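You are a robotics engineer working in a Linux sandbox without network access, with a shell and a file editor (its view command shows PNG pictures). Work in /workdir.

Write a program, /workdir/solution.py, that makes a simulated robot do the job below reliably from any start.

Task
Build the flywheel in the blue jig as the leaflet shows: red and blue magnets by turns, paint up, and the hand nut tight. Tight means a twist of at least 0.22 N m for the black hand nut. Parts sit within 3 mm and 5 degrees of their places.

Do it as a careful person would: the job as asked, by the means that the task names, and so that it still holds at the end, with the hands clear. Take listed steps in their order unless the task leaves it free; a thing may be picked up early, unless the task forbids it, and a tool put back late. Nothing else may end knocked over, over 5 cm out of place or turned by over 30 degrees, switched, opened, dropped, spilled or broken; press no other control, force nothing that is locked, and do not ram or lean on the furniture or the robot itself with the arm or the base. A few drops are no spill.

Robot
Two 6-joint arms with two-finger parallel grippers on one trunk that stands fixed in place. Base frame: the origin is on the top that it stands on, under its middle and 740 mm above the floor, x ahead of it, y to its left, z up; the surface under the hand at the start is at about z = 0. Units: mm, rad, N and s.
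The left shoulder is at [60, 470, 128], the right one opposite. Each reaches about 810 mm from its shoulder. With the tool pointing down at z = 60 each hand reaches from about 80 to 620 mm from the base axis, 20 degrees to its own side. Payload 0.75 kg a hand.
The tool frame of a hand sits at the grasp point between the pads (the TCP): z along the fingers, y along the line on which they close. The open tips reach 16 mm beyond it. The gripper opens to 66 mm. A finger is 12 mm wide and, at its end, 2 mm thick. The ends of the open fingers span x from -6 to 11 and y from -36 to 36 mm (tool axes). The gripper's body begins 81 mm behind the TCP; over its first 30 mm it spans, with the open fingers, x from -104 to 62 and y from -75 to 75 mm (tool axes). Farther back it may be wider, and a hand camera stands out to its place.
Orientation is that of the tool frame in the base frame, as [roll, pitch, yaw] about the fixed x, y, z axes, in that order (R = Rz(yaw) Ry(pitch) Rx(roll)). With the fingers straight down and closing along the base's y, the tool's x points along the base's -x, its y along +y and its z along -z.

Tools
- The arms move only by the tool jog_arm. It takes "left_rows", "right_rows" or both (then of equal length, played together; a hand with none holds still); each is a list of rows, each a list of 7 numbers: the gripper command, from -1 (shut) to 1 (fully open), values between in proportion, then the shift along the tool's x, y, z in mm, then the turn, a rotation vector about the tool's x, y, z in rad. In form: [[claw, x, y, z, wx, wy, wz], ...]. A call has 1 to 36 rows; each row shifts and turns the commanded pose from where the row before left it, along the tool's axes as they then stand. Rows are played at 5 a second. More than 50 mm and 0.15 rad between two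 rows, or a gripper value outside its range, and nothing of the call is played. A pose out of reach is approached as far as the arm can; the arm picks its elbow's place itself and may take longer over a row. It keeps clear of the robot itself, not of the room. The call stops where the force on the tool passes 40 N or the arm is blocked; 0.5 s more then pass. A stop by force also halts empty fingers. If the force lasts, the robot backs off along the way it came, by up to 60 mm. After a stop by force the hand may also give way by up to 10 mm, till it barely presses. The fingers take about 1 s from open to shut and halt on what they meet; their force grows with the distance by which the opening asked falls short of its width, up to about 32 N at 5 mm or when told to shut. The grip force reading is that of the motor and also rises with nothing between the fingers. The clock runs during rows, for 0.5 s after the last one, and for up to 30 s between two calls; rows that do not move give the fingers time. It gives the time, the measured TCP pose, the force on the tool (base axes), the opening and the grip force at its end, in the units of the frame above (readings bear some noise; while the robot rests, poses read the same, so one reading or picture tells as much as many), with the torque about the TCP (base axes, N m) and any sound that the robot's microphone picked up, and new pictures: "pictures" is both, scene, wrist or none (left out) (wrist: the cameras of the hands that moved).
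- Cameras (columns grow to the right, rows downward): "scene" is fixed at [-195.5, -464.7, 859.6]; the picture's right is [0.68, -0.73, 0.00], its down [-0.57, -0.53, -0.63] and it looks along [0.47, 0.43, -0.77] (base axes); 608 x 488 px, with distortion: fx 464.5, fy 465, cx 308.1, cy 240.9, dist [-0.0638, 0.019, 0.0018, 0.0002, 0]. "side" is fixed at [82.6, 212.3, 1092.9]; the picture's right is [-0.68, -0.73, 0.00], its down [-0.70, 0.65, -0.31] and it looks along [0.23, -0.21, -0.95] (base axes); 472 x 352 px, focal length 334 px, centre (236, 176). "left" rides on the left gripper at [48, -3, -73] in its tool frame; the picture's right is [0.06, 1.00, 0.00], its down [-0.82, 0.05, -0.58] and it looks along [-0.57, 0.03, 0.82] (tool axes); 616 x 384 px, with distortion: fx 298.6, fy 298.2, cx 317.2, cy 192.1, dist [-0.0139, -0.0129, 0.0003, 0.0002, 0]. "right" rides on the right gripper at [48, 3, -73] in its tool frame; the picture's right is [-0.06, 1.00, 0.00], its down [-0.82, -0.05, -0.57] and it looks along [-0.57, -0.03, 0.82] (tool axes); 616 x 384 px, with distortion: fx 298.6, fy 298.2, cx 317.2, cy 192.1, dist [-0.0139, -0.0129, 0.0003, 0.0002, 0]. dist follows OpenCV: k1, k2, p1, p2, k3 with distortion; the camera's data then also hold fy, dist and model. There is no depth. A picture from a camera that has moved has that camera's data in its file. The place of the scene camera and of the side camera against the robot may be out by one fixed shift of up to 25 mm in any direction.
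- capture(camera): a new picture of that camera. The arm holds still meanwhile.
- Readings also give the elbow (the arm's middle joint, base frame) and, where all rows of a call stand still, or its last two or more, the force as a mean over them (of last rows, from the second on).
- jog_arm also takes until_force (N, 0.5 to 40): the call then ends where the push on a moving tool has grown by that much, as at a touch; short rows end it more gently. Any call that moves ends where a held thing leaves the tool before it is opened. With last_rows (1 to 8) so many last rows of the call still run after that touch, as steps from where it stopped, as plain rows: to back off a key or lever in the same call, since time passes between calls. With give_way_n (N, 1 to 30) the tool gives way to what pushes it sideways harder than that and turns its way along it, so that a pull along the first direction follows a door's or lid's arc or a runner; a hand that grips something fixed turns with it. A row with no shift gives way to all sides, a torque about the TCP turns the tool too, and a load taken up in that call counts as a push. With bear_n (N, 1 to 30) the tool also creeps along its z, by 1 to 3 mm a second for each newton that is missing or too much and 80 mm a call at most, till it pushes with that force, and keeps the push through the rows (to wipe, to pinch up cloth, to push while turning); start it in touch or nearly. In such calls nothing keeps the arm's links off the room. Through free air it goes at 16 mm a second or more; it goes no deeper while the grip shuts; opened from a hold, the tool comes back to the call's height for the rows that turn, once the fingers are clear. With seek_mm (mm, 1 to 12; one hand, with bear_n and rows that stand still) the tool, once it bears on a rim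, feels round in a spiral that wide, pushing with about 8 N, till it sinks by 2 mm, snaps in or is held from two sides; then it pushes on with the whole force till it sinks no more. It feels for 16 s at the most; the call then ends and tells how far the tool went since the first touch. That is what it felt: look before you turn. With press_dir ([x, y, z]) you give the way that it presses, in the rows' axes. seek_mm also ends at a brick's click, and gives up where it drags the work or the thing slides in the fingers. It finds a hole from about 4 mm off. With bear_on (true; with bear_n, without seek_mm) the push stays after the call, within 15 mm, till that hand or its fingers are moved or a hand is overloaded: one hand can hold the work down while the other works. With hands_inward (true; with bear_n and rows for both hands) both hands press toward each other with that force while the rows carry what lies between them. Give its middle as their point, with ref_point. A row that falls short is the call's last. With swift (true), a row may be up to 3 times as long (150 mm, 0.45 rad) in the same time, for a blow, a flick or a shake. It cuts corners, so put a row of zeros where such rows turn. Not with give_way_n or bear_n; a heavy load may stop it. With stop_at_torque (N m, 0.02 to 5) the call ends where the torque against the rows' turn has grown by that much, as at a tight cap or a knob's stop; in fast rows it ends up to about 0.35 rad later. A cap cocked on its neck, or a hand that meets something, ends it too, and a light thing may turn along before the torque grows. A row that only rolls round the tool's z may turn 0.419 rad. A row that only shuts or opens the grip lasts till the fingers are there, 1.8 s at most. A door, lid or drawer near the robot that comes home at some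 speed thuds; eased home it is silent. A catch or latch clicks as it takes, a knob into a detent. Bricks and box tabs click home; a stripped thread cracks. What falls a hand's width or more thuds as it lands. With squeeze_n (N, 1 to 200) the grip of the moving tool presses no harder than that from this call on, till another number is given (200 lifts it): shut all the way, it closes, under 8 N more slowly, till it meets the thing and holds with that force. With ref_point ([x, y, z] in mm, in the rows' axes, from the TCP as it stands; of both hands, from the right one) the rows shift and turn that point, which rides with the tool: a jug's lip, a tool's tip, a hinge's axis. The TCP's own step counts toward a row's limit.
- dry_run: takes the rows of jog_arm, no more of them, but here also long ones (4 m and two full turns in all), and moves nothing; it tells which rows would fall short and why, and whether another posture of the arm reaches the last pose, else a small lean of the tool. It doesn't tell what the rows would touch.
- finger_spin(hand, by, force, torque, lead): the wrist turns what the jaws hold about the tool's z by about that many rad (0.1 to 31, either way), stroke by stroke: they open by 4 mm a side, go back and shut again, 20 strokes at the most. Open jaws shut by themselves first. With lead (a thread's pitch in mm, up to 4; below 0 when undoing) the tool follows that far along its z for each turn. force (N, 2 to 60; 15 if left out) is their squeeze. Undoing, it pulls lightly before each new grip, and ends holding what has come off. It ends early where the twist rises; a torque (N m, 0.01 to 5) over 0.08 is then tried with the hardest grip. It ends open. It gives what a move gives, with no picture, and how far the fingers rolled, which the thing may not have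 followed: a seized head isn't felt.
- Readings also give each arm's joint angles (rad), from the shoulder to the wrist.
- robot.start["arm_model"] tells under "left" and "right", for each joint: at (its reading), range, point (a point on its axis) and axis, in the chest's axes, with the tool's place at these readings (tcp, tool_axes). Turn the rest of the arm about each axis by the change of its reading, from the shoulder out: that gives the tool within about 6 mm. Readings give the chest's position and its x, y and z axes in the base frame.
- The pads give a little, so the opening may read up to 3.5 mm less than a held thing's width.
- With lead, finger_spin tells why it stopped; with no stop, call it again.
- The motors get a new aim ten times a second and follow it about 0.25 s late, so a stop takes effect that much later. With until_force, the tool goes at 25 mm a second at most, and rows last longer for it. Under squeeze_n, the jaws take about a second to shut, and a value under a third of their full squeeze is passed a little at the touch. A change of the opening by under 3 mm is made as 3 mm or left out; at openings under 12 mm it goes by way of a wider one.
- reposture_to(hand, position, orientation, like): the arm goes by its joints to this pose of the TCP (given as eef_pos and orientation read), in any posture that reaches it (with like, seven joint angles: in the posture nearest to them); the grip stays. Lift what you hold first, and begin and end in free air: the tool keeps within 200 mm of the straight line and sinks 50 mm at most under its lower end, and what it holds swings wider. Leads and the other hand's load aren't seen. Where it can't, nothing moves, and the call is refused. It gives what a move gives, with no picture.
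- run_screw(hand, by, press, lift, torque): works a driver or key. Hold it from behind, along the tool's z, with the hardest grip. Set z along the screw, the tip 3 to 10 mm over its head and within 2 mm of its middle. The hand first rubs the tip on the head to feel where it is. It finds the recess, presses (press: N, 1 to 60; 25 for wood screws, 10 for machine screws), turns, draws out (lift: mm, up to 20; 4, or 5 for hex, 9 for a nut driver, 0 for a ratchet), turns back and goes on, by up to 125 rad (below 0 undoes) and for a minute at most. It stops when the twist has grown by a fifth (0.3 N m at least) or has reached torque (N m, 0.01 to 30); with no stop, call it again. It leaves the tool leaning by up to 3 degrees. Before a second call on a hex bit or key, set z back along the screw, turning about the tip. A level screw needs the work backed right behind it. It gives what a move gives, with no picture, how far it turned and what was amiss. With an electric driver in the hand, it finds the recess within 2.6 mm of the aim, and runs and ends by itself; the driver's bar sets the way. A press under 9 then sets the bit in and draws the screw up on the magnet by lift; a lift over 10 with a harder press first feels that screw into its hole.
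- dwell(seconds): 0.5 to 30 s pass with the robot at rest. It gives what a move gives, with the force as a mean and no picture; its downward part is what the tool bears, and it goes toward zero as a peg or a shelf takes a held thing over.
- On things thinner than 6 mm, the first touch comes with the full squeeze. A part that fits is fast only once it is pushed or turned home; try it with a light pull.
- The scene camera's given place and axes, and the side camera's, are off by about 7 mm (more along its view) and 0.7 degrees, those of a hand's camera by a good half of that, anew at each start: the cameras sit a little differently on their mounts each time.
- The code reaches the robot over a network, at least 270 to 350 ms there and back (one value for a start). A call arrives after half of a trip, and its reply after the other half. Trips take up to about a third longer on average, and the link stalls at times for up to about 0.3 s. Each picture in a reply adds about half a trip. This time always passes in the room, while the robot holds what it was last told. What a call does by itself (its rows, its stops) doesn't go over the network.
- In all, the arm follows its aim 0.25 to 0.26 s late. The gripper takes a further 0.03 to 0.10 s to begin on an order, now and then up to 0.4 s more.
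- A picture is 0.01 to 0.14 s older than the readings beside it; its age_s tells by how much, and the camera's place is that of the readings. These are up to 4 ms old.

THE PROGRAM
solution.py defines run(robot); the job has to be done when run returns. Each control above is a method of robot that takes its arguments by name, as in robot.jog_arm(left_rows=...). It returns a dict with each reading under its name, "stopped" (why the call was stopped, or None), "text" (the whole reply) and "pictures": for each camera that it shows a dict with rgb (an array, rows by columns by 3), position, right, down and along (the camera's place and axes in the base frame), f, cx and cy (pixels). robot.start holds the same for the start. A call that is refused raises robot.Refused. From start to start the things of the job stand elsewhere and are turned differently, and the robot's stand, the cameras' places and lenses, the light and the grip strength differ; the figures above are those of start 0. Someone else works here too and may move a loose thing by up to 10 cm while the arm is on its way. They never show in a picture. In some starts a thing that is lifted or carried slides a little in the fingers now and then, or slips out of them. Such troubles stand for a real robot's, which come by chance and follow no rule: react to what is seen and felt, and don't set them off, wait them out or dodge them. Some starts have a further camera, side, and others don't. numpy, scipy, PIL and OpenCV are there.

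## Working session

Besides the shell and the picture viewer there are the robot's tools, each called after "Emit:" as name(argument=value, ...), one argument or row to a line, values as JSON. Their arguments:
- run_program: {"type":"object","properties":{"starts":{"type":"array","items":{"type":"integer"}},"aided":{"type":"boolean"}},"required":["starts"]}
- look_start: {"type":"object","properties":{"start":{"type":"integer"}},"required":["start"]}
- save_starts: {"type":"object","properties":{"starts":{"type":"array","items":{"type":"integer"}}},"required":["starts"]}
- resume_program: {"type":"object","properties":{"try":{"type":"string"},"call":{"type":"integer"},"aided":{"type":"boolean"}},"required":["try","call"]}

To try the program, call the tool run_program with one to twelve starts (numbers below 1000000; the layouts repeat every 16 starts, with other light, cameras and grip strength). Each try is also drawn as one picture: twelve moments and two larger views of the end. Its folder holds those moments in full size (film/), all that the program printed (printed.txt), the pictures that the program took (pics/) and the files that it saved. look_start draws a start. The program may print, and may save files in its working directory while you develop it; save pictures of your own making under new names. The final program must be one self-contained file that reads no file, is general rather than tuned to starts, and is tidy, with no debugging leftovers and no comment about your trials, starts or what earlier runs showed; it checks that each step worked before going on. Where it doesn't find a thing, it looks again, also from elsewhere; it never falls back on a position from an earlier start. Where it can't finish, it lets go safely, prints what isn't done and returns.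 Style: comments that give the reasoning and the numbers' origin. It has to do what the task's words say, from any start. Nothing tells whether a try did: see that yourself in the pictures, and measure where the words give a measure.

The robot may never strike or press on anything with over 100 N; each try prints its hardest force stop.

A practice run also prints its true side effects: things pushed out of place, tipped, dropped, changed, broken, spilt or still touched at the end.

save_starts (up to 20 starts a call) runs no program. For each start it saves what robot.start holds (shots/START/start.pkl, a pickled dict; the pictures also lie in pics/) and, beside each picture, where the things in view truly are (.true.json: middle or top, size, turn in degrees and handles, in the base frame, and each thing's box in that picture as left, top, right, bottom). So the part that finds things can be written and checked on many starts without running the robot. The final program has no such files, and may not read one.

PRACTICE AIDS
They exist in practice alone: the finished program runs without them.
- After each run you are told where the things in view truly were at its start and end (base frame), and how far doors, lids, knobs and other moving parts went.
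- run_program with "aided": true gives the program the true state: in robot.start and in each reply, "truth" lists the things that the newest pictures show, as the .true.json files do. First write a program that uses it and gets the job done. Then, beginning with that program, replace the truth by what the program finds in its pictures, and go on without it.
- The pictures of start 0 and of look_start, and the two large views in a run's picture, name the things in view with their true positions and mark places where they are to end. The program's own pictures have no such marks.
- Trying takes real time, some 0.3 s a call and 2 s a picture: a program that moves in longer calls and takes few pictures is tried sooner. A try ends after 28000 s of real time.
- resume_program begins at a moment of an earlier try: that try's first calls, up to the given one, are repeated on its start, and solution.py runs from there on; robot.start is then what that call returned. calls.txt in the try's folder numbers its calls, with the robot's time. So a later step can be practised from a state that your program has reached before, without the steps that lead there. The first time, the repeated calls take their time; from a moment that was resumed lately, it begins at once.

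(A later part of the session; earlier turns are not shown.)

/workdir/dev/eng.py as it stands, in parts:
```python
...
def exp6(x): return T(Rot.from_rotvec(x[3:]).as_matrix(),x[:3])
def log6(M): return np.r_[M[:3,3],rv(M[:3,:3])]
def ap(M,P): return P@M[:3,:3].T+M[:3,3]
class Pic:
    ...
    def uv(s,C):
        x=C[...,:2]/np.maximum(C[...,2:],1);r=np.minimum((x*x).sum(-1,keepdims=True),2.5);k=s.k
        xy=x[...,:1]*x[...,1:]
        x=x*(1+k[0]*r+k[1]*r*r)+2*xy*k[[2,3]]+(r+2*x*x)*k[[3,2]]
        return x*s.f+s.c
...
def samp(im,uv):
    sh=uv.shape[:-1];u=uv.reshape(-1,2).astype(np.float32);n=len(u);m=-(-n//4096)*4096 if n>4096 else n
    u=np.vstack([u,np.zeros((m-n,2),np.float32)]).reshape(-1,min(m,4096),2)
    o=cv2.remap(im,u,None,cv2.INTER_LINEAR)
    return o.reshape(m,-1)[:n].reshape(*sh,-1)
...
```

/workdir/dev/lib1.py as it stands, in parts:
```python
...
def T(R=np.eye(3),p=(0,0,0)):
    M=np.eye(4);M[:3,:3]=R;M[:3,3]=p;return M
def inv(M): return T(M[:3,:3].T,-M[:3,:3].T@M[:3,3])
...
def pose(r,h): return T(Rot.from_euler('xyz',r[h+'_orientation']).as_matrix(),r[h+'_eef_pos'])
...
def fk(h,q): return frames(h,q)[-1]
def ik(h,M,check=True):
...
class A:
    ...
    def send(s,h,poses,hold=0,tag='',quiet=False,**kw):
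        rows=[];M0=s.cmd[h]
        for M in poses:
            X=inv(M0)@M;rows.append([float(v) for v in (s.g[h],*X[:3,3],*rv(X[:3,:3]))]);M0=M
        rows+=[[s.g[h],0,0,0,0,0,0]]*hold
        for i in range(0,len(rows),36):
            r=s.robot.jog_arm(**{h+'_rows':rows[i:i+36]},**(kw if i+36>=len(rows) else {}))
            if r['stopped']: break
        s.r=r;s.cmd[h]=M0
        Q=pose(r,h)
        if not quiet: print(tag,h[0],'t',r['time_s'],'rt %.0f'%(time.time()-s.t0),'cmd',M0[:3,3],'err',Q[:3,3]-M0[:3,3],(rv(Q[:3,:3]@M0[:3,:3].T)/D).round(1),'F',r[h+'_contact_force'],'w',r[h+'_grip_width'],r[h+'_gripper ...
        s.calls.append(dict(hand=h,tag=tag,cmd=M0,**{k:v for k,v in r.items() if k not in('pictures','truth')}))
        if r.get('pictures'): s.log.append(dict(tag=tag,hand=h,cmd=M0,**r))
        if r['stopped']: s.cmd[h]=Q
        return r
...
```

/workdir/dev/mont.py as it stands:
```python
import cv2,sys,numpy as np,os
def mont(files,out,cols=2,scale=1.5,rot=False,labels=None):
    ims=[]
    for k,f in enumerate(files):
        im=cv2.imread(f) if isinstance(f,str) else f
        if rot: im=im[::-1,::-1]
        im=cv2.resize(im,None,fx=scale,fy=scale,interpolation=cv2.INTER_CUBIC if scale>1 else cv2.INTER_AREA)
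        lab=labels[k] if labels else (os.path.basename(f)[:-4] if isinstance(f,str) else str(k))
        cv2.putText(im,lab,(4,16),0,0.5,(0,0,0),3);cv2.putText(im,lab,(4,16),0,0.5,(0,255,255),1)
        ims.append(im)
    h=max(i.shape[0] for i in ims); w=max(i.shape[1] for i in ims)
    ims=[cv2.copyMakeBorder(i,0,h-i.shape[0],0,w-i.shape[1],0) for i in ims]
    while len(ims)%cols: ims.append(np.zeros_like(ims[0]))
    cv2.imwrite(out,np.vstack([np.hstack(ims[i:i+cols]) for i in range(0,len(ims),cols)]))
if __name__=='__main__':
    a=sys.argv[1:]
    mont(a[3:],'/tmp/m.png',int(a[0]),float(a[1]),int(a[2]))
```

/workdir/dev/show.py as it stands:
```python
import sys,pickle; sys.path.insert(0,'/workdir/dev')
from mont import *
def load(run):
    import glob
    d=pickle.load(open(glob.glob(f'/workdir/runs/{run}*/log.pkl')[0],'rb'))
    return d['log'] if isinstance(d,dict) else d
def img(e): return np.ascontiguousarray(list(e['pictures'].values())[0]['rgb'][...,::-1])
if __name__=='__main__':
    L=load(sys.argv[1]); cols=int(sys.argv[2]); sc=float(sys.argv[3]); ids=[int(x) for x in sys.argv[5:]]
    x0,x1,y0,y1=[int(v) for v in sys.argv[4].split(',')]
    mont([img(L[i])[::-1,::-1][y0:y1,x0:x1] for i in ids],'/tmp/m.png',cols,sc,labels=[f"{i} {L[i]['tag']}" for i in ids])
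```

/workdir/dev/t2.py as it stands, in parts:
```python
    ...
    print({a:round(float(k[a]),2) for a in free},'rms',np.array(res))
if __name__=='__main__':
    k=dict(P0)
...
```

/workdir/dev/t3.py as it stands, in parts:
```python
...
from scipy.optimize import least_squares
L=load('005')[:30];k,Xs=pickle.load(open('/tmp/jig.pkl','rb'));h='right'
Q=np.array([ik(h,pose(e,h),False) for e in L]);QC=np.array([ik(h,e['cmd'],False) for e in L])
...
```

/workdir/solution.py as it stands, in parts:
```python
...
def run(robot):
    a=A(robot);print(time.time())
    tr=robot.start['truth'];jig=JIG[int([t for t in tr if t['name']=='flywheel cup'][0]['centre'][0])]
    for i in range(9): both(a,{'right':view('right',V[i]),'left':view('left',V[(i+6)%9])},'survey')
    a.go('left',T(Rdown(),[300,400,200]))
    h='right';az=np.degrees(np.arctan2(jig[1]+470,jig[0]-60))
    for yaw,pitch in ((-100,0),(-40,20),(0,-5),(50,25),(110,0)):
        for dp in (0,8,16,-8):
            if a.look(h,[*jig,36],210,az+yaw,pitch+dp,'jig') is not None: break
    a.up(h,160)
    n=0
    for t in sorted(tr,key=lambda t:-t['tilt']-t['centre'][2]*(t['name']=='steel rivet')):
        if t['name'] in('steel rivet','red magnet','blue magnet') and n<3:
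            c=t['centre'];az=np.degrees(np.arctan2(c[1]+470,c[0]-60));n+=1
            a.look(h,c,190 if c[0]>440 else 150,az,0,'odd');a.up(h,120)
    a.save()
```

```bash
cd /workdir/runs; for d in 00[6-9]* 01*; do echo $d $(head -1 $d/printed.txt) $(tail -2 $d/printed.txt | cut -c1-60); done
```

```text
006_start1 1798414174.0022948 odd r t 56.7 rt 127 cmd [ 387.84 -470.07 77.08] err [-3.64 odd r t 60.5 rt 136 cmd [ 347.34 -252.38 77.08] err [-3.14
006_start14 1798414195.8632834 odd r t 56.3 rt 121 cmd [ 248.09 -247.22 82.08] err [ 0.11 odd r t 59.5 rt 129 cmd [ 141.35 -226.72 77.08] err [ 3.35
006_start2 1798414174.9463553 odd r t 53.7 rt 120 cmd [ 227.18 -384.49 82.08] err [ 1.72 odd r t 58.0 rt 128 cmd [ 497.69 -561.36 114.16] err [0.31
006_start3 1798414197.7508788 odd r t 55.5 rt 129 cmd [ 189.13 -109.72 77.08] err [-0.03 odd r t 58.9 rt 136 cmd [ 86.92 -286.51 77.08] err [3.98
006_start4 1798414173.0849633 odd r t 56.0 rt 124 cmd [ 278.31 -394.6 77.08] err [-1.71 odd r t 59.4 rt 131 cmd [ 453.87 -304.87 114.16] err [-4.67
006_start5 1798414174.2049272 odd r t 56.8 rt 126 cmd [ 419.16 -354.42 77.08] err [-0.56 odd r t 61.6 rt 136 cmd [ 27.77 -103.87 77.08] err [3.23
01*head: cannot open '01*/printed.txt' for reading: No such file or directory
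tail: cannot open '01*/printed.txt' for reading: No such file or directory
```

```bash
cd /workdir && sed -i "s/a=A(robot);print(time.time())/sys.stdout=open('out.txt','w',buffering=1);a=A(robot)/" solution.py
```

```text
(no output)
```

Emit:
run_program(
  starts=[0,6,7,8,9,10,11,12,13,15],
  aided=true,
)

```text
start 0: the program ran to its end; ended at 61 s after 22 calls; force stops 0; side effects: none; picture: runs/007_start0/film.png
truly, at the start (base frame, mm): flywheel cup middle [128.0, 111.0, 17.0], turned -151.0 degrees; flywheel hub middle [367.0, 200.0, 12.0], turned -51.0 degrees; steel rivet middle [104.0, -267.0, 11.0], turned 154.0 degrees; steel rivet middle [246.0, -328.0, 11.0], turned 41.0 degrees; steel rivet middle [503.0, -369.0, 11.0], turned -135.0 degrees; steel rivet middle [498.0, -237.0, 11.0], turned 97.0 degrees; steel rivet middle [386.0, -385.0, 11.0], turned -64.0 degrees; steel rivet middle [217.0, -385.0, 11.0], turned 83.0 degrees; magnet cage middle [338.0, 350.0, 13.0], turned -63.0 degrees; red magnet middle [122.0, -22.0, 12.0], turned 180.0 degrees; blue magnet middle [181.0, -236.0, 12.0], turned -100.0 degrees; red magnet middle [309.0, -152.0, 17.0], turned 0.0 degrees; blue magnet middle [302.0, -251.0, 12.0], turned -17.0 degrees; red magnet middle [224.0, -99.0, 12.0], turned 100.0 degrees; blue magnet middle [351.0, -208.0, 17.0], turned 0.0 degrees; red magnet middle [393.0, -152.0, 17.0], turned 0.0 degrees
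truly, at the end (base frame, mm): flywheel cup middle [128.0, 111.0, 17.0], turned -151.0 degrees; flywheel hub middle [367.0, 200.0, 12.0], turned -51.0 degrees; steel rivet middle [104.0, -267.0, 11.0], turned 154.0 degrees; steel rivet middle [246.0, -328.0, 11.0], turned 41.0 degrees; steel rivet middle [503.0, -369.0, 11.0], turned -135.0 degrees; steel rivet middle [498.0, -237.0, 11.0], turned 97.0 degrees; steel rivet middle [386.0, -385.0, 11.0], turned -64.0 degrees; steel rivet middle [217.0, -385.0, 11.0], turned 83.0 degrees; magnet cage middle [338.0, 350.0, 13.0], turned -63.0 degrees; red magnet middle [122.0, -22.0, 12.0], turned 180.0 degrees; blue magnet middle [181.0, -236.0, 12.0], turned -100.0 degrees; red magnet middle [309.0, -152.0, 17.0], turned 0.0 degrees; blue magnet middle [302.0, -251.0, 12.0], turned -17.0 degrees; red magnet middle [224.0, -99.0, 12.0], turned 100.0 degrees; blue magnet middle [351.0, -208.0, 17.0], turned 0.0 degrees; red magnet middle [393.0, -152.0, 17.0], turned 0.0 degrees

start 6: the program ran to its end; ended at 62 s after 22 calls; force stops 0; side effects: none; picture: runs/007_start6/film.png
truly, at the start (base frame, mm): flywheel cup middle [208.0, 8.0, 17.0], turned -18.0 degrees; flywheel hub middle [170.0, -160.0, 12.0], turned 98.0 degrees; steel rivet middle [459.0, -214.0, 11.0], turned -68.0 degrees; steel rivet middle [458.0, -477.0, 11.0], turned 143.0 degrees; steel rivet middle [578.0, -453.0, 11.0], turned -170.0 degrees; steel rivet middle [105.0, -336.0, 11.0], turned -8.0 degrees; steel rivet middle [190.0, -260.0, 11.0], turned 164.0 degrees; magnet cage middle [256.0, 179.0, 13.0], turned 29.0 degrees; red magnet middle [267.0, -352.0, 17.0], turned 0.0 degrees; blue magnet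 middle [263.0, -448.0, 12.0], turned -60.0 degrees; red magnet middle [289.0, -302.0, 12.0], turned 99.0 degrees; blue magnet middle [319.0, -464.0, 12.0], turned -83.0 degrees; red magnet middle [371.0, -287.0, 12.0], turned -127.0 degrees; blue magnet middle [351.0, -408.0, 17.0], turned 0.0 degrees; red magnet middle [439.0, -383.0, 5.0], turned -153.0 degrees; blue magnet middle [403.0, -464.0, 12.0], turned 141.0 degrees
truly, at the end (base frame, mm): flywheel cup middle [208.0, 8.0, 17.0], turned -18.0 degrees; flywheel hub middle [170.0, -160.0, 12.0], turned 98.0 degrees; steel rivet middle [459.0, -214.0, 11.0], turned -68.0 degrees; steel rivet middle [458.0, -477.0, 11.0], turned 143.0 degrees; steel rivet middle [578.0, -453.0, 11.0], turned -170.0 degrees; steel rivet middle [105.0, -336.0, 11.0], turned -8.0 degrees; steel rivet middle [190.0, -260.0, 11.0], turned 164.0 degrees; magnet cage middle [256.0, 179.0, 13.0], turned 29.0 degrees; red magnet middle [267.0, -352.0, 17.0], turned 0.0 degrees; blue magnet middle [263.0, -448.0, 12.0], turned -60.0 degrees; red magnet middle [289.0, -302.0, 12.0], turned 99.0 degrees; blue magnet middle [319.0, -464.0, 12.0], turned -83.0 degrees; red magnet middle [371.0, -287.0, 12.0], turned -127.0 degrees; blue magnet middle [351.0, -408.0, 17.0], turned 0.0 degrees; red magnet middle [439.0, -383.0, 5.0], turned -153.0 degrees; blue magnet middle [403.0, -464.0, 12.0], turned 141.0 degrees

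start 7: the program ran to its end; ended at 54 s after 20 calls; force stops 0; side effects: none; picture: runs/007_start7/film.png
truly, at the start (base frame, mm): flywheel cup middle [156.0, 230.0, 17.0], turned 47.0 degrees; flywheel hub middle [116.0, 64.0, 12.0], turned 13.0 degrees; steel rivet middle [43.0, -126.0, 11.0], turned -43.0 degrees; steel rivet middle [414.0, -232.0, 11.0], turned 41.0 degrees; steel rivet middle [476.0, -294.0, 11.0], turned 97.0 degrees; steel rivet middle [296.0, -212.0, 11.0], turned 23.0 degrees; steel rivet middle [125.0, -126.0, 11.0], turned -16.0 degrees; steel rivet middle [406.0, -85.0, 11.0], turned 122.0 degrees; magnet cage middle [415.0, 154.0, 13.0], turned 4.0 degrees; red magnet middle [130.0, -69.0, 12.0], turned 106.0 degrees; blue magnet middle [206.0, -205.0, 4.0], turned -83.0 degrees; red magnet middle [270.0, -51.0, 12.0], turned 73.0 degrees; blue magnet middle [259.0, -158.0, 17.0], turned 0.0 degrees; red magnet middle [322.0, -37.0, 12.0], turned 13.0 degrees; blue magnet middle [301.0, -158.0, 17.0], turned 0.0 degrees; red magnet middle [367.0, -102.0, 17.0], turned -30.0 degrees
truly, at the end (base frame, mm): flywheel cup middle [156.0, 230.0, 17.0], turned 47.0 degrees; flywheel hub middle [116.0, 64.0, 12.0], turned 13.0 degrees; steel rivet middle [43.0, -126.0, 11.0], turned -43.0 degrees; steel rivet middle [414.0, -232.0, 11.0], turned 41.0 degrees; steel rivet middle [476.0, -294.0, 11.0], turned 97.0 degrees; steel rivet middle [296.0, -212.0, 11.0], turned 23.0 degrees; steel rivet middle [125.0, -126.0, 11.0], turned -16.0 degrees; steel rivet middle [406.0, -85.0, 11.0], turned 122.0 degrees; magnet cage middle [415.0, 154.0, 13.0], turned 4.0 degrees; red magnet middle [130.0, -69.0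, 12.0], turned 106.0 degrees; blue magnet middle [206.0, -205.0, 4.0], turned -83.0 degrees; red magnet middle [270.0, -51.0, 12.0], turned 73.0 degrees; blue magnet middle [259.0, -158.0, 17.0], turned 0.0 degrees; red magnet middle [322.0, -37.0, 12.0], turned 13.0 degrees; blue magnet middle [301.0, -158.0, 17.0], turned 0.0 degrees; red magnet middle [367.0, -102.0, 17.0], turned -30.0 degrees

start 8: the program ran to its end; ended at 62 s after 22 calls; force stops 0; side effects: none; picture: runs/007_start8/film.png
truly, at the start (base frame, mm): flywheel cup middle [212.0, 193.0, 17.0], turned -153.0 degrees; flywheel hub middle [470.0, 55.0, 12.0], turned 139.0 degrees; steel rivet middle [527.0, -276.0, 11.0], turned -163.0 degrees; steel rivet middle [146.0, -282.0, 11.0], turned -100.0 degrees; steel rivet middle [146.0, -318.0, 11.0], turned -114.0 degrees; steel rivet middle [352.0, -451.0, 11.0], turned 164.0 degrees; steel rivet middle [241.0, -304.0, 11.0], turned 19.0 degrees; steel rivet middle [386.0, -394.0, 11.0], turned -45.0 degrees; magnet cage middle [266.0, 343.0, 13.0], turned -178.0 degrees; red magnet middle [199.0, -67.0, 12.0], turned -179.0 degrees; blue magnet middle [232.0, -236.0, 12.0], turned 31.0 degrees; red magnet middle [235.0, -103.0, 12.0], turned -126.0 degrees; blue magnet middle [309.0, -208.0, 17.0], turned 0.0 degrees; red magnet middle [362.0, -103.0, 12.0], turned 34.0 degrees; blue magnet middle [351.0, -208.0, 17.0], turned 0.0 degrees; red magnet middle [393.0, -152.0, 17.0], turned 0.0 degrees
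truly, at the end (base frame, mm): flywheel cup middle [212.0, 193.0, 17.0], turned -153.0 degrees; flywheel hub middle [470.0, 55.0, 12.0], turned 139.0 degrees; steel rivet middle [527.0, -276.0, 11.0], turned -163.0 degrees; steel rivet middle [146.0, -282.0, 11.0], turned -100.0 degrees; steel rivet middle [146.0, -318.0, 11.0], turned -114.0 degrees; steel rivet middle [352.0, -451.0, 11.0], turned 164.0 degrees; steel rivet middle [241.0, -304.0, 11.0], turned 19.0 degrees; steel rivet middle [386.0, -394.0, 11.0], turned -45.0 degrees; magnet cage middle [266.0, 343.0, 13.0], turned -178.0 degrees; red magnet middle [199.0, -67.0, 12.0], turned -179.0 degrees; blue magnet middle [232.0, -236.0, 12.0], turned 31.0 degrees; red magnet middle [235.0, -103.0, 12.0], turned -126.0 degrees; blue magnet middle [309.0, -208.0, 17.0], turned 0.0 degrees; red magnet middle [362.0, -103.0, 12.0], turned 34.0 degrees; blue magnet middle [351.0, -208.0, 17.0], turned 0.0 degrees; red magnet middle [393.0, -152.0, 17.0], turned 0.0 degrees

start 9: the program ran to its end; ended at 63 s after 22 calls; force stops 0; side effects: none; picture: runs/007_start9/film.png
truly, at the start (base frame, mm): flywheel cup middle [381.0, 333.0, 17.0], turned 155.0 degrees; flywheel hub middle [307.0, 125.0, 12.0], turned -70.0 degrees; steel rivet middle [192.0, -300.0, 11.0], turned 119.0 degrees; steel rivet middle [189.0, -365.0, 11.0], turned 173.0 degrees; steel rivet middle [517.0, -354.0, 11.0], turned -96.0 degrees; steel rivet middle [606.0, -349.0, 11.0], turned 5.0 degrees; steel rivet middle [283.0, -223.0, 11.0], turned -28.0 degrees; steel rivet middle [221.0, -351.0, 11.0], turned 164.0 degrees; magnet cage middle [93.0, 180.0, 13.0], turned -117.0 degrees; red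 magnet middle [291.0, -190.0, 12.0], turned 5.0 degrees; blue magnet middle [100.0, -294.0, 12.0], turned -125.0 degrees; red magnet middle [309.0, -252.0, 17.0], turned 0.0 degrees; blue magnet middle [309.0, -308.0, 17.0], turned 0.0 degrees; red magnet middle [351.0, -252.0, 17.0], turned 0.0 degrees; blue magnet middle [351.0, -308.0, 17.0], turned 0.0 degrees; red magnet middle [393.0, -252.0, 17.0], turned 0.0 degrees
truly, at the end (base frame, mm): flywheel cup middle [381.0, 333.0, 17.0], turned 155.0 degrees; flywheel hub middle [307.0, 125.0, 12.0], turned -70.0 degrees; steel rivet middle [192.0, -300.0, 11.0], turned 119.0 degrees; steel rivet middle [189.0, -365.0, 11.0], turned 173.0 degrees; steel rivet middle [517.0, -354.0, 11.0], turned -96.0 degrees; steel rivet middle [606.0, -349.0, 11.0], turned 5.0 degrees; steel rivet middle [283.0, -223.0, 11.0], turned -28.0 degrees; steel rivet middle [221.0, -351.0, 11.0], turned 164.0 degrees; magnet cage middle [93.0, 180.0, 13.0], turned -117.0 degrees; red magnet middle [291.0, -190.0, 12.0], turned 5.0 degrees; blue magnet middle [100.0, -294.0, 12.0], turned -125.0 degrees; red magnet middle [309.0, -252.0, 17.0], turned 0.0 degrees; blue magnet middle [309.0, -308.0, 17.0], turned 0.0 degrees; red magnet middle [351.0, -252.0, 17.0], turned 0.0 degrees; blue magnet middle [351.0, -308.0, 17.0], turned 0.0 degrees; red magnet middle [393.0, -252.0, 17.0], turned 0.0 degrees

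start 10: the program ran to its end; ended at 59 s after 22 calls; force stops 0; side effects: none; picture: runs/007_start10/film.png
truly, at the start (base frame, mm): flywheel cup middle [257.0, 54.0, 17.0], turned -99.0 degrees; flywheel hub middle [466.0, -34.0, 12.0], turned 66.0 degrees; steel rivet middle [462.0, -321.0, 11.0], turned 135.0 degrees; steel rivet middle [334.0, -526.0, 11.0], turned -98.0 degrees; steel rivet middle [290.0, -510.0, 11.0], turned 80.0 degrees; steel rivet middle [197.0, -232.0, 11.0], turned 171.0 degrees; steel rivet middle [194.0, -351.0, 11.0], turned 169.0 degrees; steel rivet middle [655.0, -292.0, 11.0], turned 128.0 degrees; magnet cage middle [213.0, 346.0, 13.0], turned -28.0 degrees; red magnet middle [204.0, -172.0, 12.0], turned 119.0 degrees; blue magnet middle [181.0, -285.0, 12.0], turned 153.0 degrees; red magnet middle [309.0, -252.0, 17.0], turned 0.0 degrees; blue magnet middle [291.0, -365.0, 12.0], turned -59.0 degrees; red magnet middle [344.0, -189.0, 12.0], turned 21.0 degrees; blue magnet middle [366.0, -354.0, 12.0], turned 31.0 degrees; red magnet middle [393.0, -252.0, 17.0], turned 0.0 degrees
truly, at the end (base frame, mm): flywheel cup middle [257.0, 54.0, 17.0], turned -99.0 degrees; flywheel hub middle [466.0, -34.0, 12.0], turned 66.0 degrees; steel rivet middle [462.0, -321.0, 11.0], turned 135.0 degrees; steel rivet middle [334.0, -526.0, 11.0], turned -98.0 degrees; steel rivet middle [290.0, -510.0, 11.0], turned 80.0 degrees; steel rivet middle [197.0, -232.0, 11.0], turned 171.0 degrees; steel rivet middle [194.0, -351.0, 11.0], turned 169.0 degrees; steel rivet middle [655.0, -292.0, 11.0], turned 128.0 degrees; magnet cage middle [213.0, 346.0, 13.0], turned -28.0 degrees; red magnet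 middle [204.0, -172.0, 12.0], turned 119.0 degrees; blue magnet middle [181.0, -285.0, 12.0], turned 153.0 degrees; red magnet middle [309.0, -252.0, 17.0], turned 0.0 degrees; blue magnet middle [291.0, -365.0, 12.0], turned -59.0 degrees; red magnet middle [344.0, -189.0, 12.0], turned 21.0 degrees; blue magnet middle [366.0, -354.0, 12.0], turned 31.0 degrees; red magnet middle [393.0, -252.0, 17.0], turned 0.0 degrees

start 11: the program ran to its end; ended at 64 s after 22 calls; force stops 0; side effects: none; picture: runs/007_start11/film.png
truly, at the start (base frame, mm): flywheel cup middle [232.0, 56.0, 17.0], turned -98.0 degrees; flywheel hub middle [465.0, -119.0, 12.0], turned 179.0 degrees; steel rivet middle [195.0, -211.0, 11.0], turned -158.0 degrees; steel rivet middle [303.0, -458.0, 11.0], turned -134.0 degrees; steel rivet middle [170.0, -54.0, 11.0], turned 98.0 degrees; steel rivet middle [394.0, -363.0, 11.0], turned 72.0 degrees; steel rivet middle [472.0, -393.0, 11.0], turned 54.0 degrees; steel rivet middle [475.0, -197.0, 11.0], turned 61.0 degrees; magnet cage middle [182.0, 262.0, 13.0], turned 22.0 degrees; red magnet middle [422.0, -188.0, 12.0], turned -46.0 degrees; blue magnet middle [130.0, -223.0, 12.0], turned -164.0 degrees; red magnet middle [309.0, -252.0, 17.0], turned 0.0 degrees; blue magnet middle [309.0, -308.0, 17.0], turned 0.0 degrees; red magnet middle [351.0, -252.0, 17.0], turned 0.0 degrees; blue magnet middle [351.0, -308.0, 17.0], turned 0.0 degrees; red magnet middle [393.0, -252.0, 17.0], turned 0.0 degrees
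truly, at the end (base frame, mm): flywheel cup middle [232.0, 56.0, 17.0], turned -98.0 degrees; flywheel hub middle [465.0, -119.0, 12.0], turned 179.0 degrees; steel rivet middle [195.0, -211.0, 11.0], turned -158.0 degrees; steel rivet middle [303.0, -458.0, 11.0], turned -134.0 degrees; steel rivet middle [170.0, -54.0, 11.0], turned 98.0 degrees; steel rivet middle [394.0, -363.0, 11.0], turned 72.0 degrees; steel rivet middle [472.0, -393.0, 11.0], turned 54.0 degrees; steel rivet middle [475.0, -197.0, 11.0], turned 61.0 degrees; magnet cage middle [182.0, 262.0, 13.0], turned 22.0 degrees; red magnet middle [422.0, -188.0, 12.0], turned -46.0 degrees; blue magnet middle [130.0, -223.0, 12.0], turned -164.0 degrees; red magnet middle [309.0, -252.0, 17.0], turned 0.0 degrees; blue magnet middle [309.0, -308.0, 17.0], turned 0.0 degrees; red magnet middle [351.0, -252.0, 17.0], turned 0.0 degrees; blue magnet middle [351.0, -308.0, 17.0], turned 0.0 degrees; red magnet middle [393.0, -252.0, 17.0], turned 0.0 degrees

start 12: the program ran to its end; ended at 62 s after 22 calls; force stops 0; side effects: none; picture: runs/007_start12/film.png
truly, at the start (base frame, mm): flywheel cup middle [266.0, 132.0, 17.0], turned 135.0 degrees; flywheel hub middle [175.0, -30.0, 12.0], turned -164.0 degrees; steel rivet middle [468.0, -263.0, 11.0], turned 29.0 degrees; steel rivet middle [344.0, -547.0, 11.0], turned 179.0 degrees; steel rivet middle [110.0, -238.0, 11.0], turned 126.0 degrees; steel rivet middle [205.0, -335.0, 11.0], turned 5.0 degrees; steel rivet middle [159.0, -361.0, 11.0], turned 124.0 degrees; magnet cage middle [355.0, 325.0, 13.0], turned 12.0 degrees; red magnet middle [171.0, -101.0, 12.0], turned -59.0 degrees; blue magnet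 middle [267.0, -308.0, 17.0], turned 0.0 degrees; red magnet middle [176.0, -171.0, 12.0], turned -48.0 degrees; blue magnet middle [309.0, -308.0, 17.0], turned 0.0 degrees; red magnet middle [351.0, -252.0, 17.0], turned 0.0 degrees; blue magnet middle [351.0, -308.0, 17.0], turned 0.0 degrees; red magnet middle [386.0, -210.0, 12.0], turned -51.0 degrees; blue magnet middle [393.0, -308.0, 17.0], turned 0.0 degrees
truly, at the end (base frame, mm): flywheel cup middle [266.0, 132.0, 17.0], turned 135.0 degrees; flywheel hub middle [175.0, -30.0, 12.0], turned -164.0 degrees; steel rivet middle [468.0, -263.0, 11.0], turned 29.0 degrees; steel rivet middle [110.0, -238.0, 11.0], turned 126.0 degrees; magnet cage middle [355.0, 325.0, 13.0], turned 12.0 degrees; red magnet middle [171.0, -101.0, 12.0], turned -59.0 degrees; blue magnet middle [267.0, -308.0, 17.0], turned 0.0 degrees; red magnet middle [176.0, -171.0, 12.0], turned -48.0 degrees; blue magnet middle [309.0, -308.0, 17.0], turned 0.0 degrees; red magnet middle [351.0, -252.0, 17.0], turned 0.0 degrees; blue magnet middle [351.0, -308.0, 17.0], turned 0.0 degrees; red magnet middle [386.0, -210.0, 12.0], turned -51.0 degrees; blue magnet middle [393.0, -308.0, 17.0], turned 0.0 degrees; magnet liner middle [529.0, 270.0, 8.0], turned 10.0 degrees; clamp bar middle [461.0, -530.0, 6.0], turned 123.0 degrees; black hand nut middle [475.0, -326.0, 11.0], turned 53.0 degrees

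start 13: the program ran to its end; ended at 62 s after 22 calls; force stops 0; side effects: none; picture: runs/007_start13/film.png
truly, at the start (base frame, mm): flywheel cup middle [406.0, 137.0, 17.0], turned -84.0 degrees; flywheel hub middle [197.0, 31.0, 12.0], turned -80.0 degrees; steel rivet middle [481.0, -172.0, 11.0], turned -82.0 degrees; steel rivet middle [416.0, -444.0, 11.0], turned 30.0 degrees; steel rivet middle [464.0, -466.0, 11.0], turned -13.0 degrees; steel rivet middle [448.0, -358.0, 11.0], turned 14.0 degrees; steel rivet middle [118.0, -281.0, 11.0], turned -43.0 degrees; steel rivet middle [184.0, -252.0, 11.0], turned 179.0 degrees; magnet cage middle [262.0, 229.0, 13.0], turned 69.0 degrees; red magnet middle [353.0, -136.0, 12.0], turned 71.0 degrees; blue magnet middle [220.0, -267.0, 5.0], turned -21.0 degrees; red magnet middle [309.0, -202.0, 17.0], turned 0.0 degrees; blue magnet middle [309.0, -258.0, 17.0], turned 0.0 degrees; red magnet middle [351.0, -202.0, 17.0], turned 0.0 degrees; blue magnet middle [351.0, -258.0, 17.0], turned 0.0 degrees; red magnet middle [429.0, -150.0, 12.0], turned 71.0 degrees
truly, at the end (base frame, mm): flywheel cup middle [406.0, 137.0, 17.0], turned -84.0 degrees; flywheel hub middle [197.0, 31.0, 12.0], turned -80.0 degrees; steel rivet middle [481.0, -172.0, 11.0], turned -82.0 degrees; steel rivet middle [416.0, -444.0, 11.0], turned 30.0 degrees; steel rivet middle [464.0, -466.0, 11.0], turned -13.0 degrees; steel rivet middle [448.0, -358.0, 11.0], turned 14.0 degrees; steel rivet middle [118.0, -281.0, 11.0], turned -43.0 degrees; steel rivet middle [116.0, -253.0, 4.0], turned 165.0 degrees; magnet cage middle [262.0, 229.0, 13.0], turned 69.0 degrees; red magnet middle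 [353.0, -136.0, 12.0], turned 71.0 degrees; blue magnet middle [220.0, -267.0, 5.0], turned -21.0 degrees; red magnet middle [309.0, -202.0, 17.0], turned 0.0 degrees; blue magnet middle [309.0, -258.0, 17.0], turned 0.0 degrees; red magnet middle [351.0, -202.0, 17.0], turned 0.0 degrees; blue magnet middle [351.0, -258.0, 17.0], turned 0.0 degrees; red magnet middle [429.0, -150.0, 12.0], turned 71.0 degrees

start 15: the program ran to its end; ended at 55 s after 20 calls; force stops 0; side effects: none; picture: runs/007_start15/film.png
truly, at the start (base frame, mm): flywheel cup middle [67.0, 144.0, 17.0], turned -24.0 degrees; flywheel hub middle [398.0, 30.0, 12.0], turned 24.0 degrees; steel rivet middle [203.0, -223.0, 11.0], turned 157.0 degrees; steel rivet middle [396.0, -244.0, 11.0], turned 127.0 degrees; steel rivet middle [417.0, -341.0, 11.0], turned 37.0 degrees; steel rivet middle [266.0, -29.0, 11.0], turned -156.0 degrees; steel rivet middle [205.0, -358.0, 11.0], turned 140.0 degrees; steel rivet middle [446.0, -294.0, 11.0], turned 26.0 degrees; magnet cage middle [282.0, 467.0, 13.0], turned 99.0 degrees; red magnet middle [211.0, -43.0, 12.0], turned 136.0 degrees; blue magnet middle [190.0, -156.0, 17.0], turned 163.0 degrees; red magnet middle [259.0, -102.0, 17.0], turned 0.0 degrees; blue magnet middle [259.0, -158.0, 17.0], turned 0.0 degrees; red magnet middle [301.0, -102.0, 17.0], turned 0.0 degrees; blue magnet middle [301.0, -158.0, 17.0], turned 0.0 degrees; red magnet middle [387.0, -43.0, 12.0], turned -110.0 degrees
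truly, at the end (base frame, mm): flywheel cup middle [67.0, 144.0, 17.0], turned -24.0 degrees; flywheel hub middle [398.0, 30.0, 12.0], turned 24.0 degrees; steel rivet middle [203.0, -223.0, 11.0], turned 157.0 degrees; steel rivet middle [396.0, -244.0, 11.0], turned 127.0 degrees; steel rivet middle [417.0, -341.0, 11.0], turned 37.0 degrees; steel rivet middle [266.0, -29.0, 11.0], turned -156.0 degrees; steel rivet middle [205.0, -358.0, 11.0], turned 140.0 degrees; steel rivet middle [446.0, -294.0, 11.0], turned 26.0 degrees; magnet cage middle [282.0, 467.0, 13.0], turned 99.0 degrees; red magnet middle [211.0, -43.0, 12.0], turned 136.0 degrees; blue magnet middle [190.0, -156.0, 17.0], turned 163.0 degrees; red magnet middle [259.0, -102.0, 17.0], turned 0.0 degrees; blue magnet middle [259.0, -158.0, 17.0], turned 0.0 degrees; red magnet middle [301.0, -102.0, 17.0], turned 0.0 degrees; blue magnet middle [301.0, -158.0, 17.0], turned 0.0 degrees; red magnet middle [387.0, -43.0, 12.0], turned -110.0 degrees
```

```bash
cd /workdir/dev; python3 show.py 006_start2 3 1 0,616,0,384 0 2 4 6 8 10 12 14 16 23 24 9
```

```text
(no output)
```

View /tmp/m.png

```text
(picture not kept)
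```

```bash
cd /workdir/dev; ls; cat > meas.py <<'E'
# calibrated camera poses for runs 004/005 (start 0), then multi-view triangulation helpers
from eng import *
from scipy.optimize import least_squares
L5=load('005');L4=load('004');k,Xs=pickle.load(open('/tmp/jig.pkl','rb'))
MC={'left':np.array([[0.0608,-0.8164,-0.5743,47.5867],[0.9981,0.0495,0.0353,-2.4864],[-0.0004,-0.5754,0.8179,-72.4653],[0,0,0,1]]),'right':np.array([[-0.0587,-0.8167,-0.5741,47.6493],[0.9983,-0.0482,-0.0335,3.1834],[-0.0003,-0.5751,0.8181,-73.0301],[0,0,0,1]])}
for h in MC: MC[h][:3,:3]=Rot.from_matrix(MC[h][:3,:3]).as_matrix()
def camR(e,x): return fk('right',ik('right',pose(e,'right'),False)+x[:6])@MC['right']@exp6(x[6:12])
def r(x):
    o=[]
    for e,X in zip(L5,Xs):
        E=log6(inv(T(p=[330,0,10]))@camR(e,x)@X);o.append(E*[1,1,1,200,200,200])
    return np.r_[np.ravel(o),x[6:9]/6,x[9:]*50]
XR=least_squares(r,np.zeros(12),x_scale='jac').x
def picR(e):
    p=Pic(e['pictures']['right']);p.T=camR(e,XR);return p
if __name__=='__main__':
    print(XR*np.r_[[1000]*6,1,1,1,[57]*3], MC['right']@exp6(XR[6:]))
    # rectified side views of the jig's stud (plane through the axis, facing the camera)
    ims=[]
    idx=np.argsort([inv(X)[2,3]/np.linalg.norm(inv(X)[:3,3]) for X in Xs])[:3]
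    for i in idx:
        p=picR(L5[i]);X=Xs[i]@T(p=[0,0,-10]);eye=inv(X)[:3,3];a=np.arctan2(eye[1],eye[0]);print(i,eye,a/D)
        s,z=np.meshgrid(np.arange(-50,50,1/6),np.arange(105,20,-1/6));P=np.stack([-np.sin(a)*s,np.cos(a)*s,z],-1)
        im=samp(p.rgb,p.uv(ap(X,P)))[...,::-1].copy()
        for zz in range(20,105,5): cv2.line(im,(270 if zz%10==0 else 290,(105-zz)*6),(300,(105-zz)*6),(0,0,255));cv2.putText(im,str(zz),(180,(105-zz)*6+4),0,.4,(0,0,255))
        ims.append(im)
    mont(ims,'/tmp/m.png',3,1)
E
python3 meas.py
```

```text
__pycache__
eng.py
kin.py
lib0.py
lib1.py
mont.py
show.py
t1.py
t2.py
t3.py
t4.py
t5.py
[  9.77   2.67  -5.85 -80.95  -0.66  28.4    0.01   0.75   4.31  -0.51   0.06   0.04] [[ -0.06  -0.81  -0.58  44.56]
 [  1.    -0.05  -0.03   3.01]
 [ -0.    -0.58   0.81 -69.94]
 [  0.     0.     0.     1.  ]]
8 [  61.02 -160.72  203.29] -69.20994852721118
24 [-145.33  -50.36  183.63] -160.88842800274753
0 [ -37.79 -175.    213.03] -102.18595931967077
```

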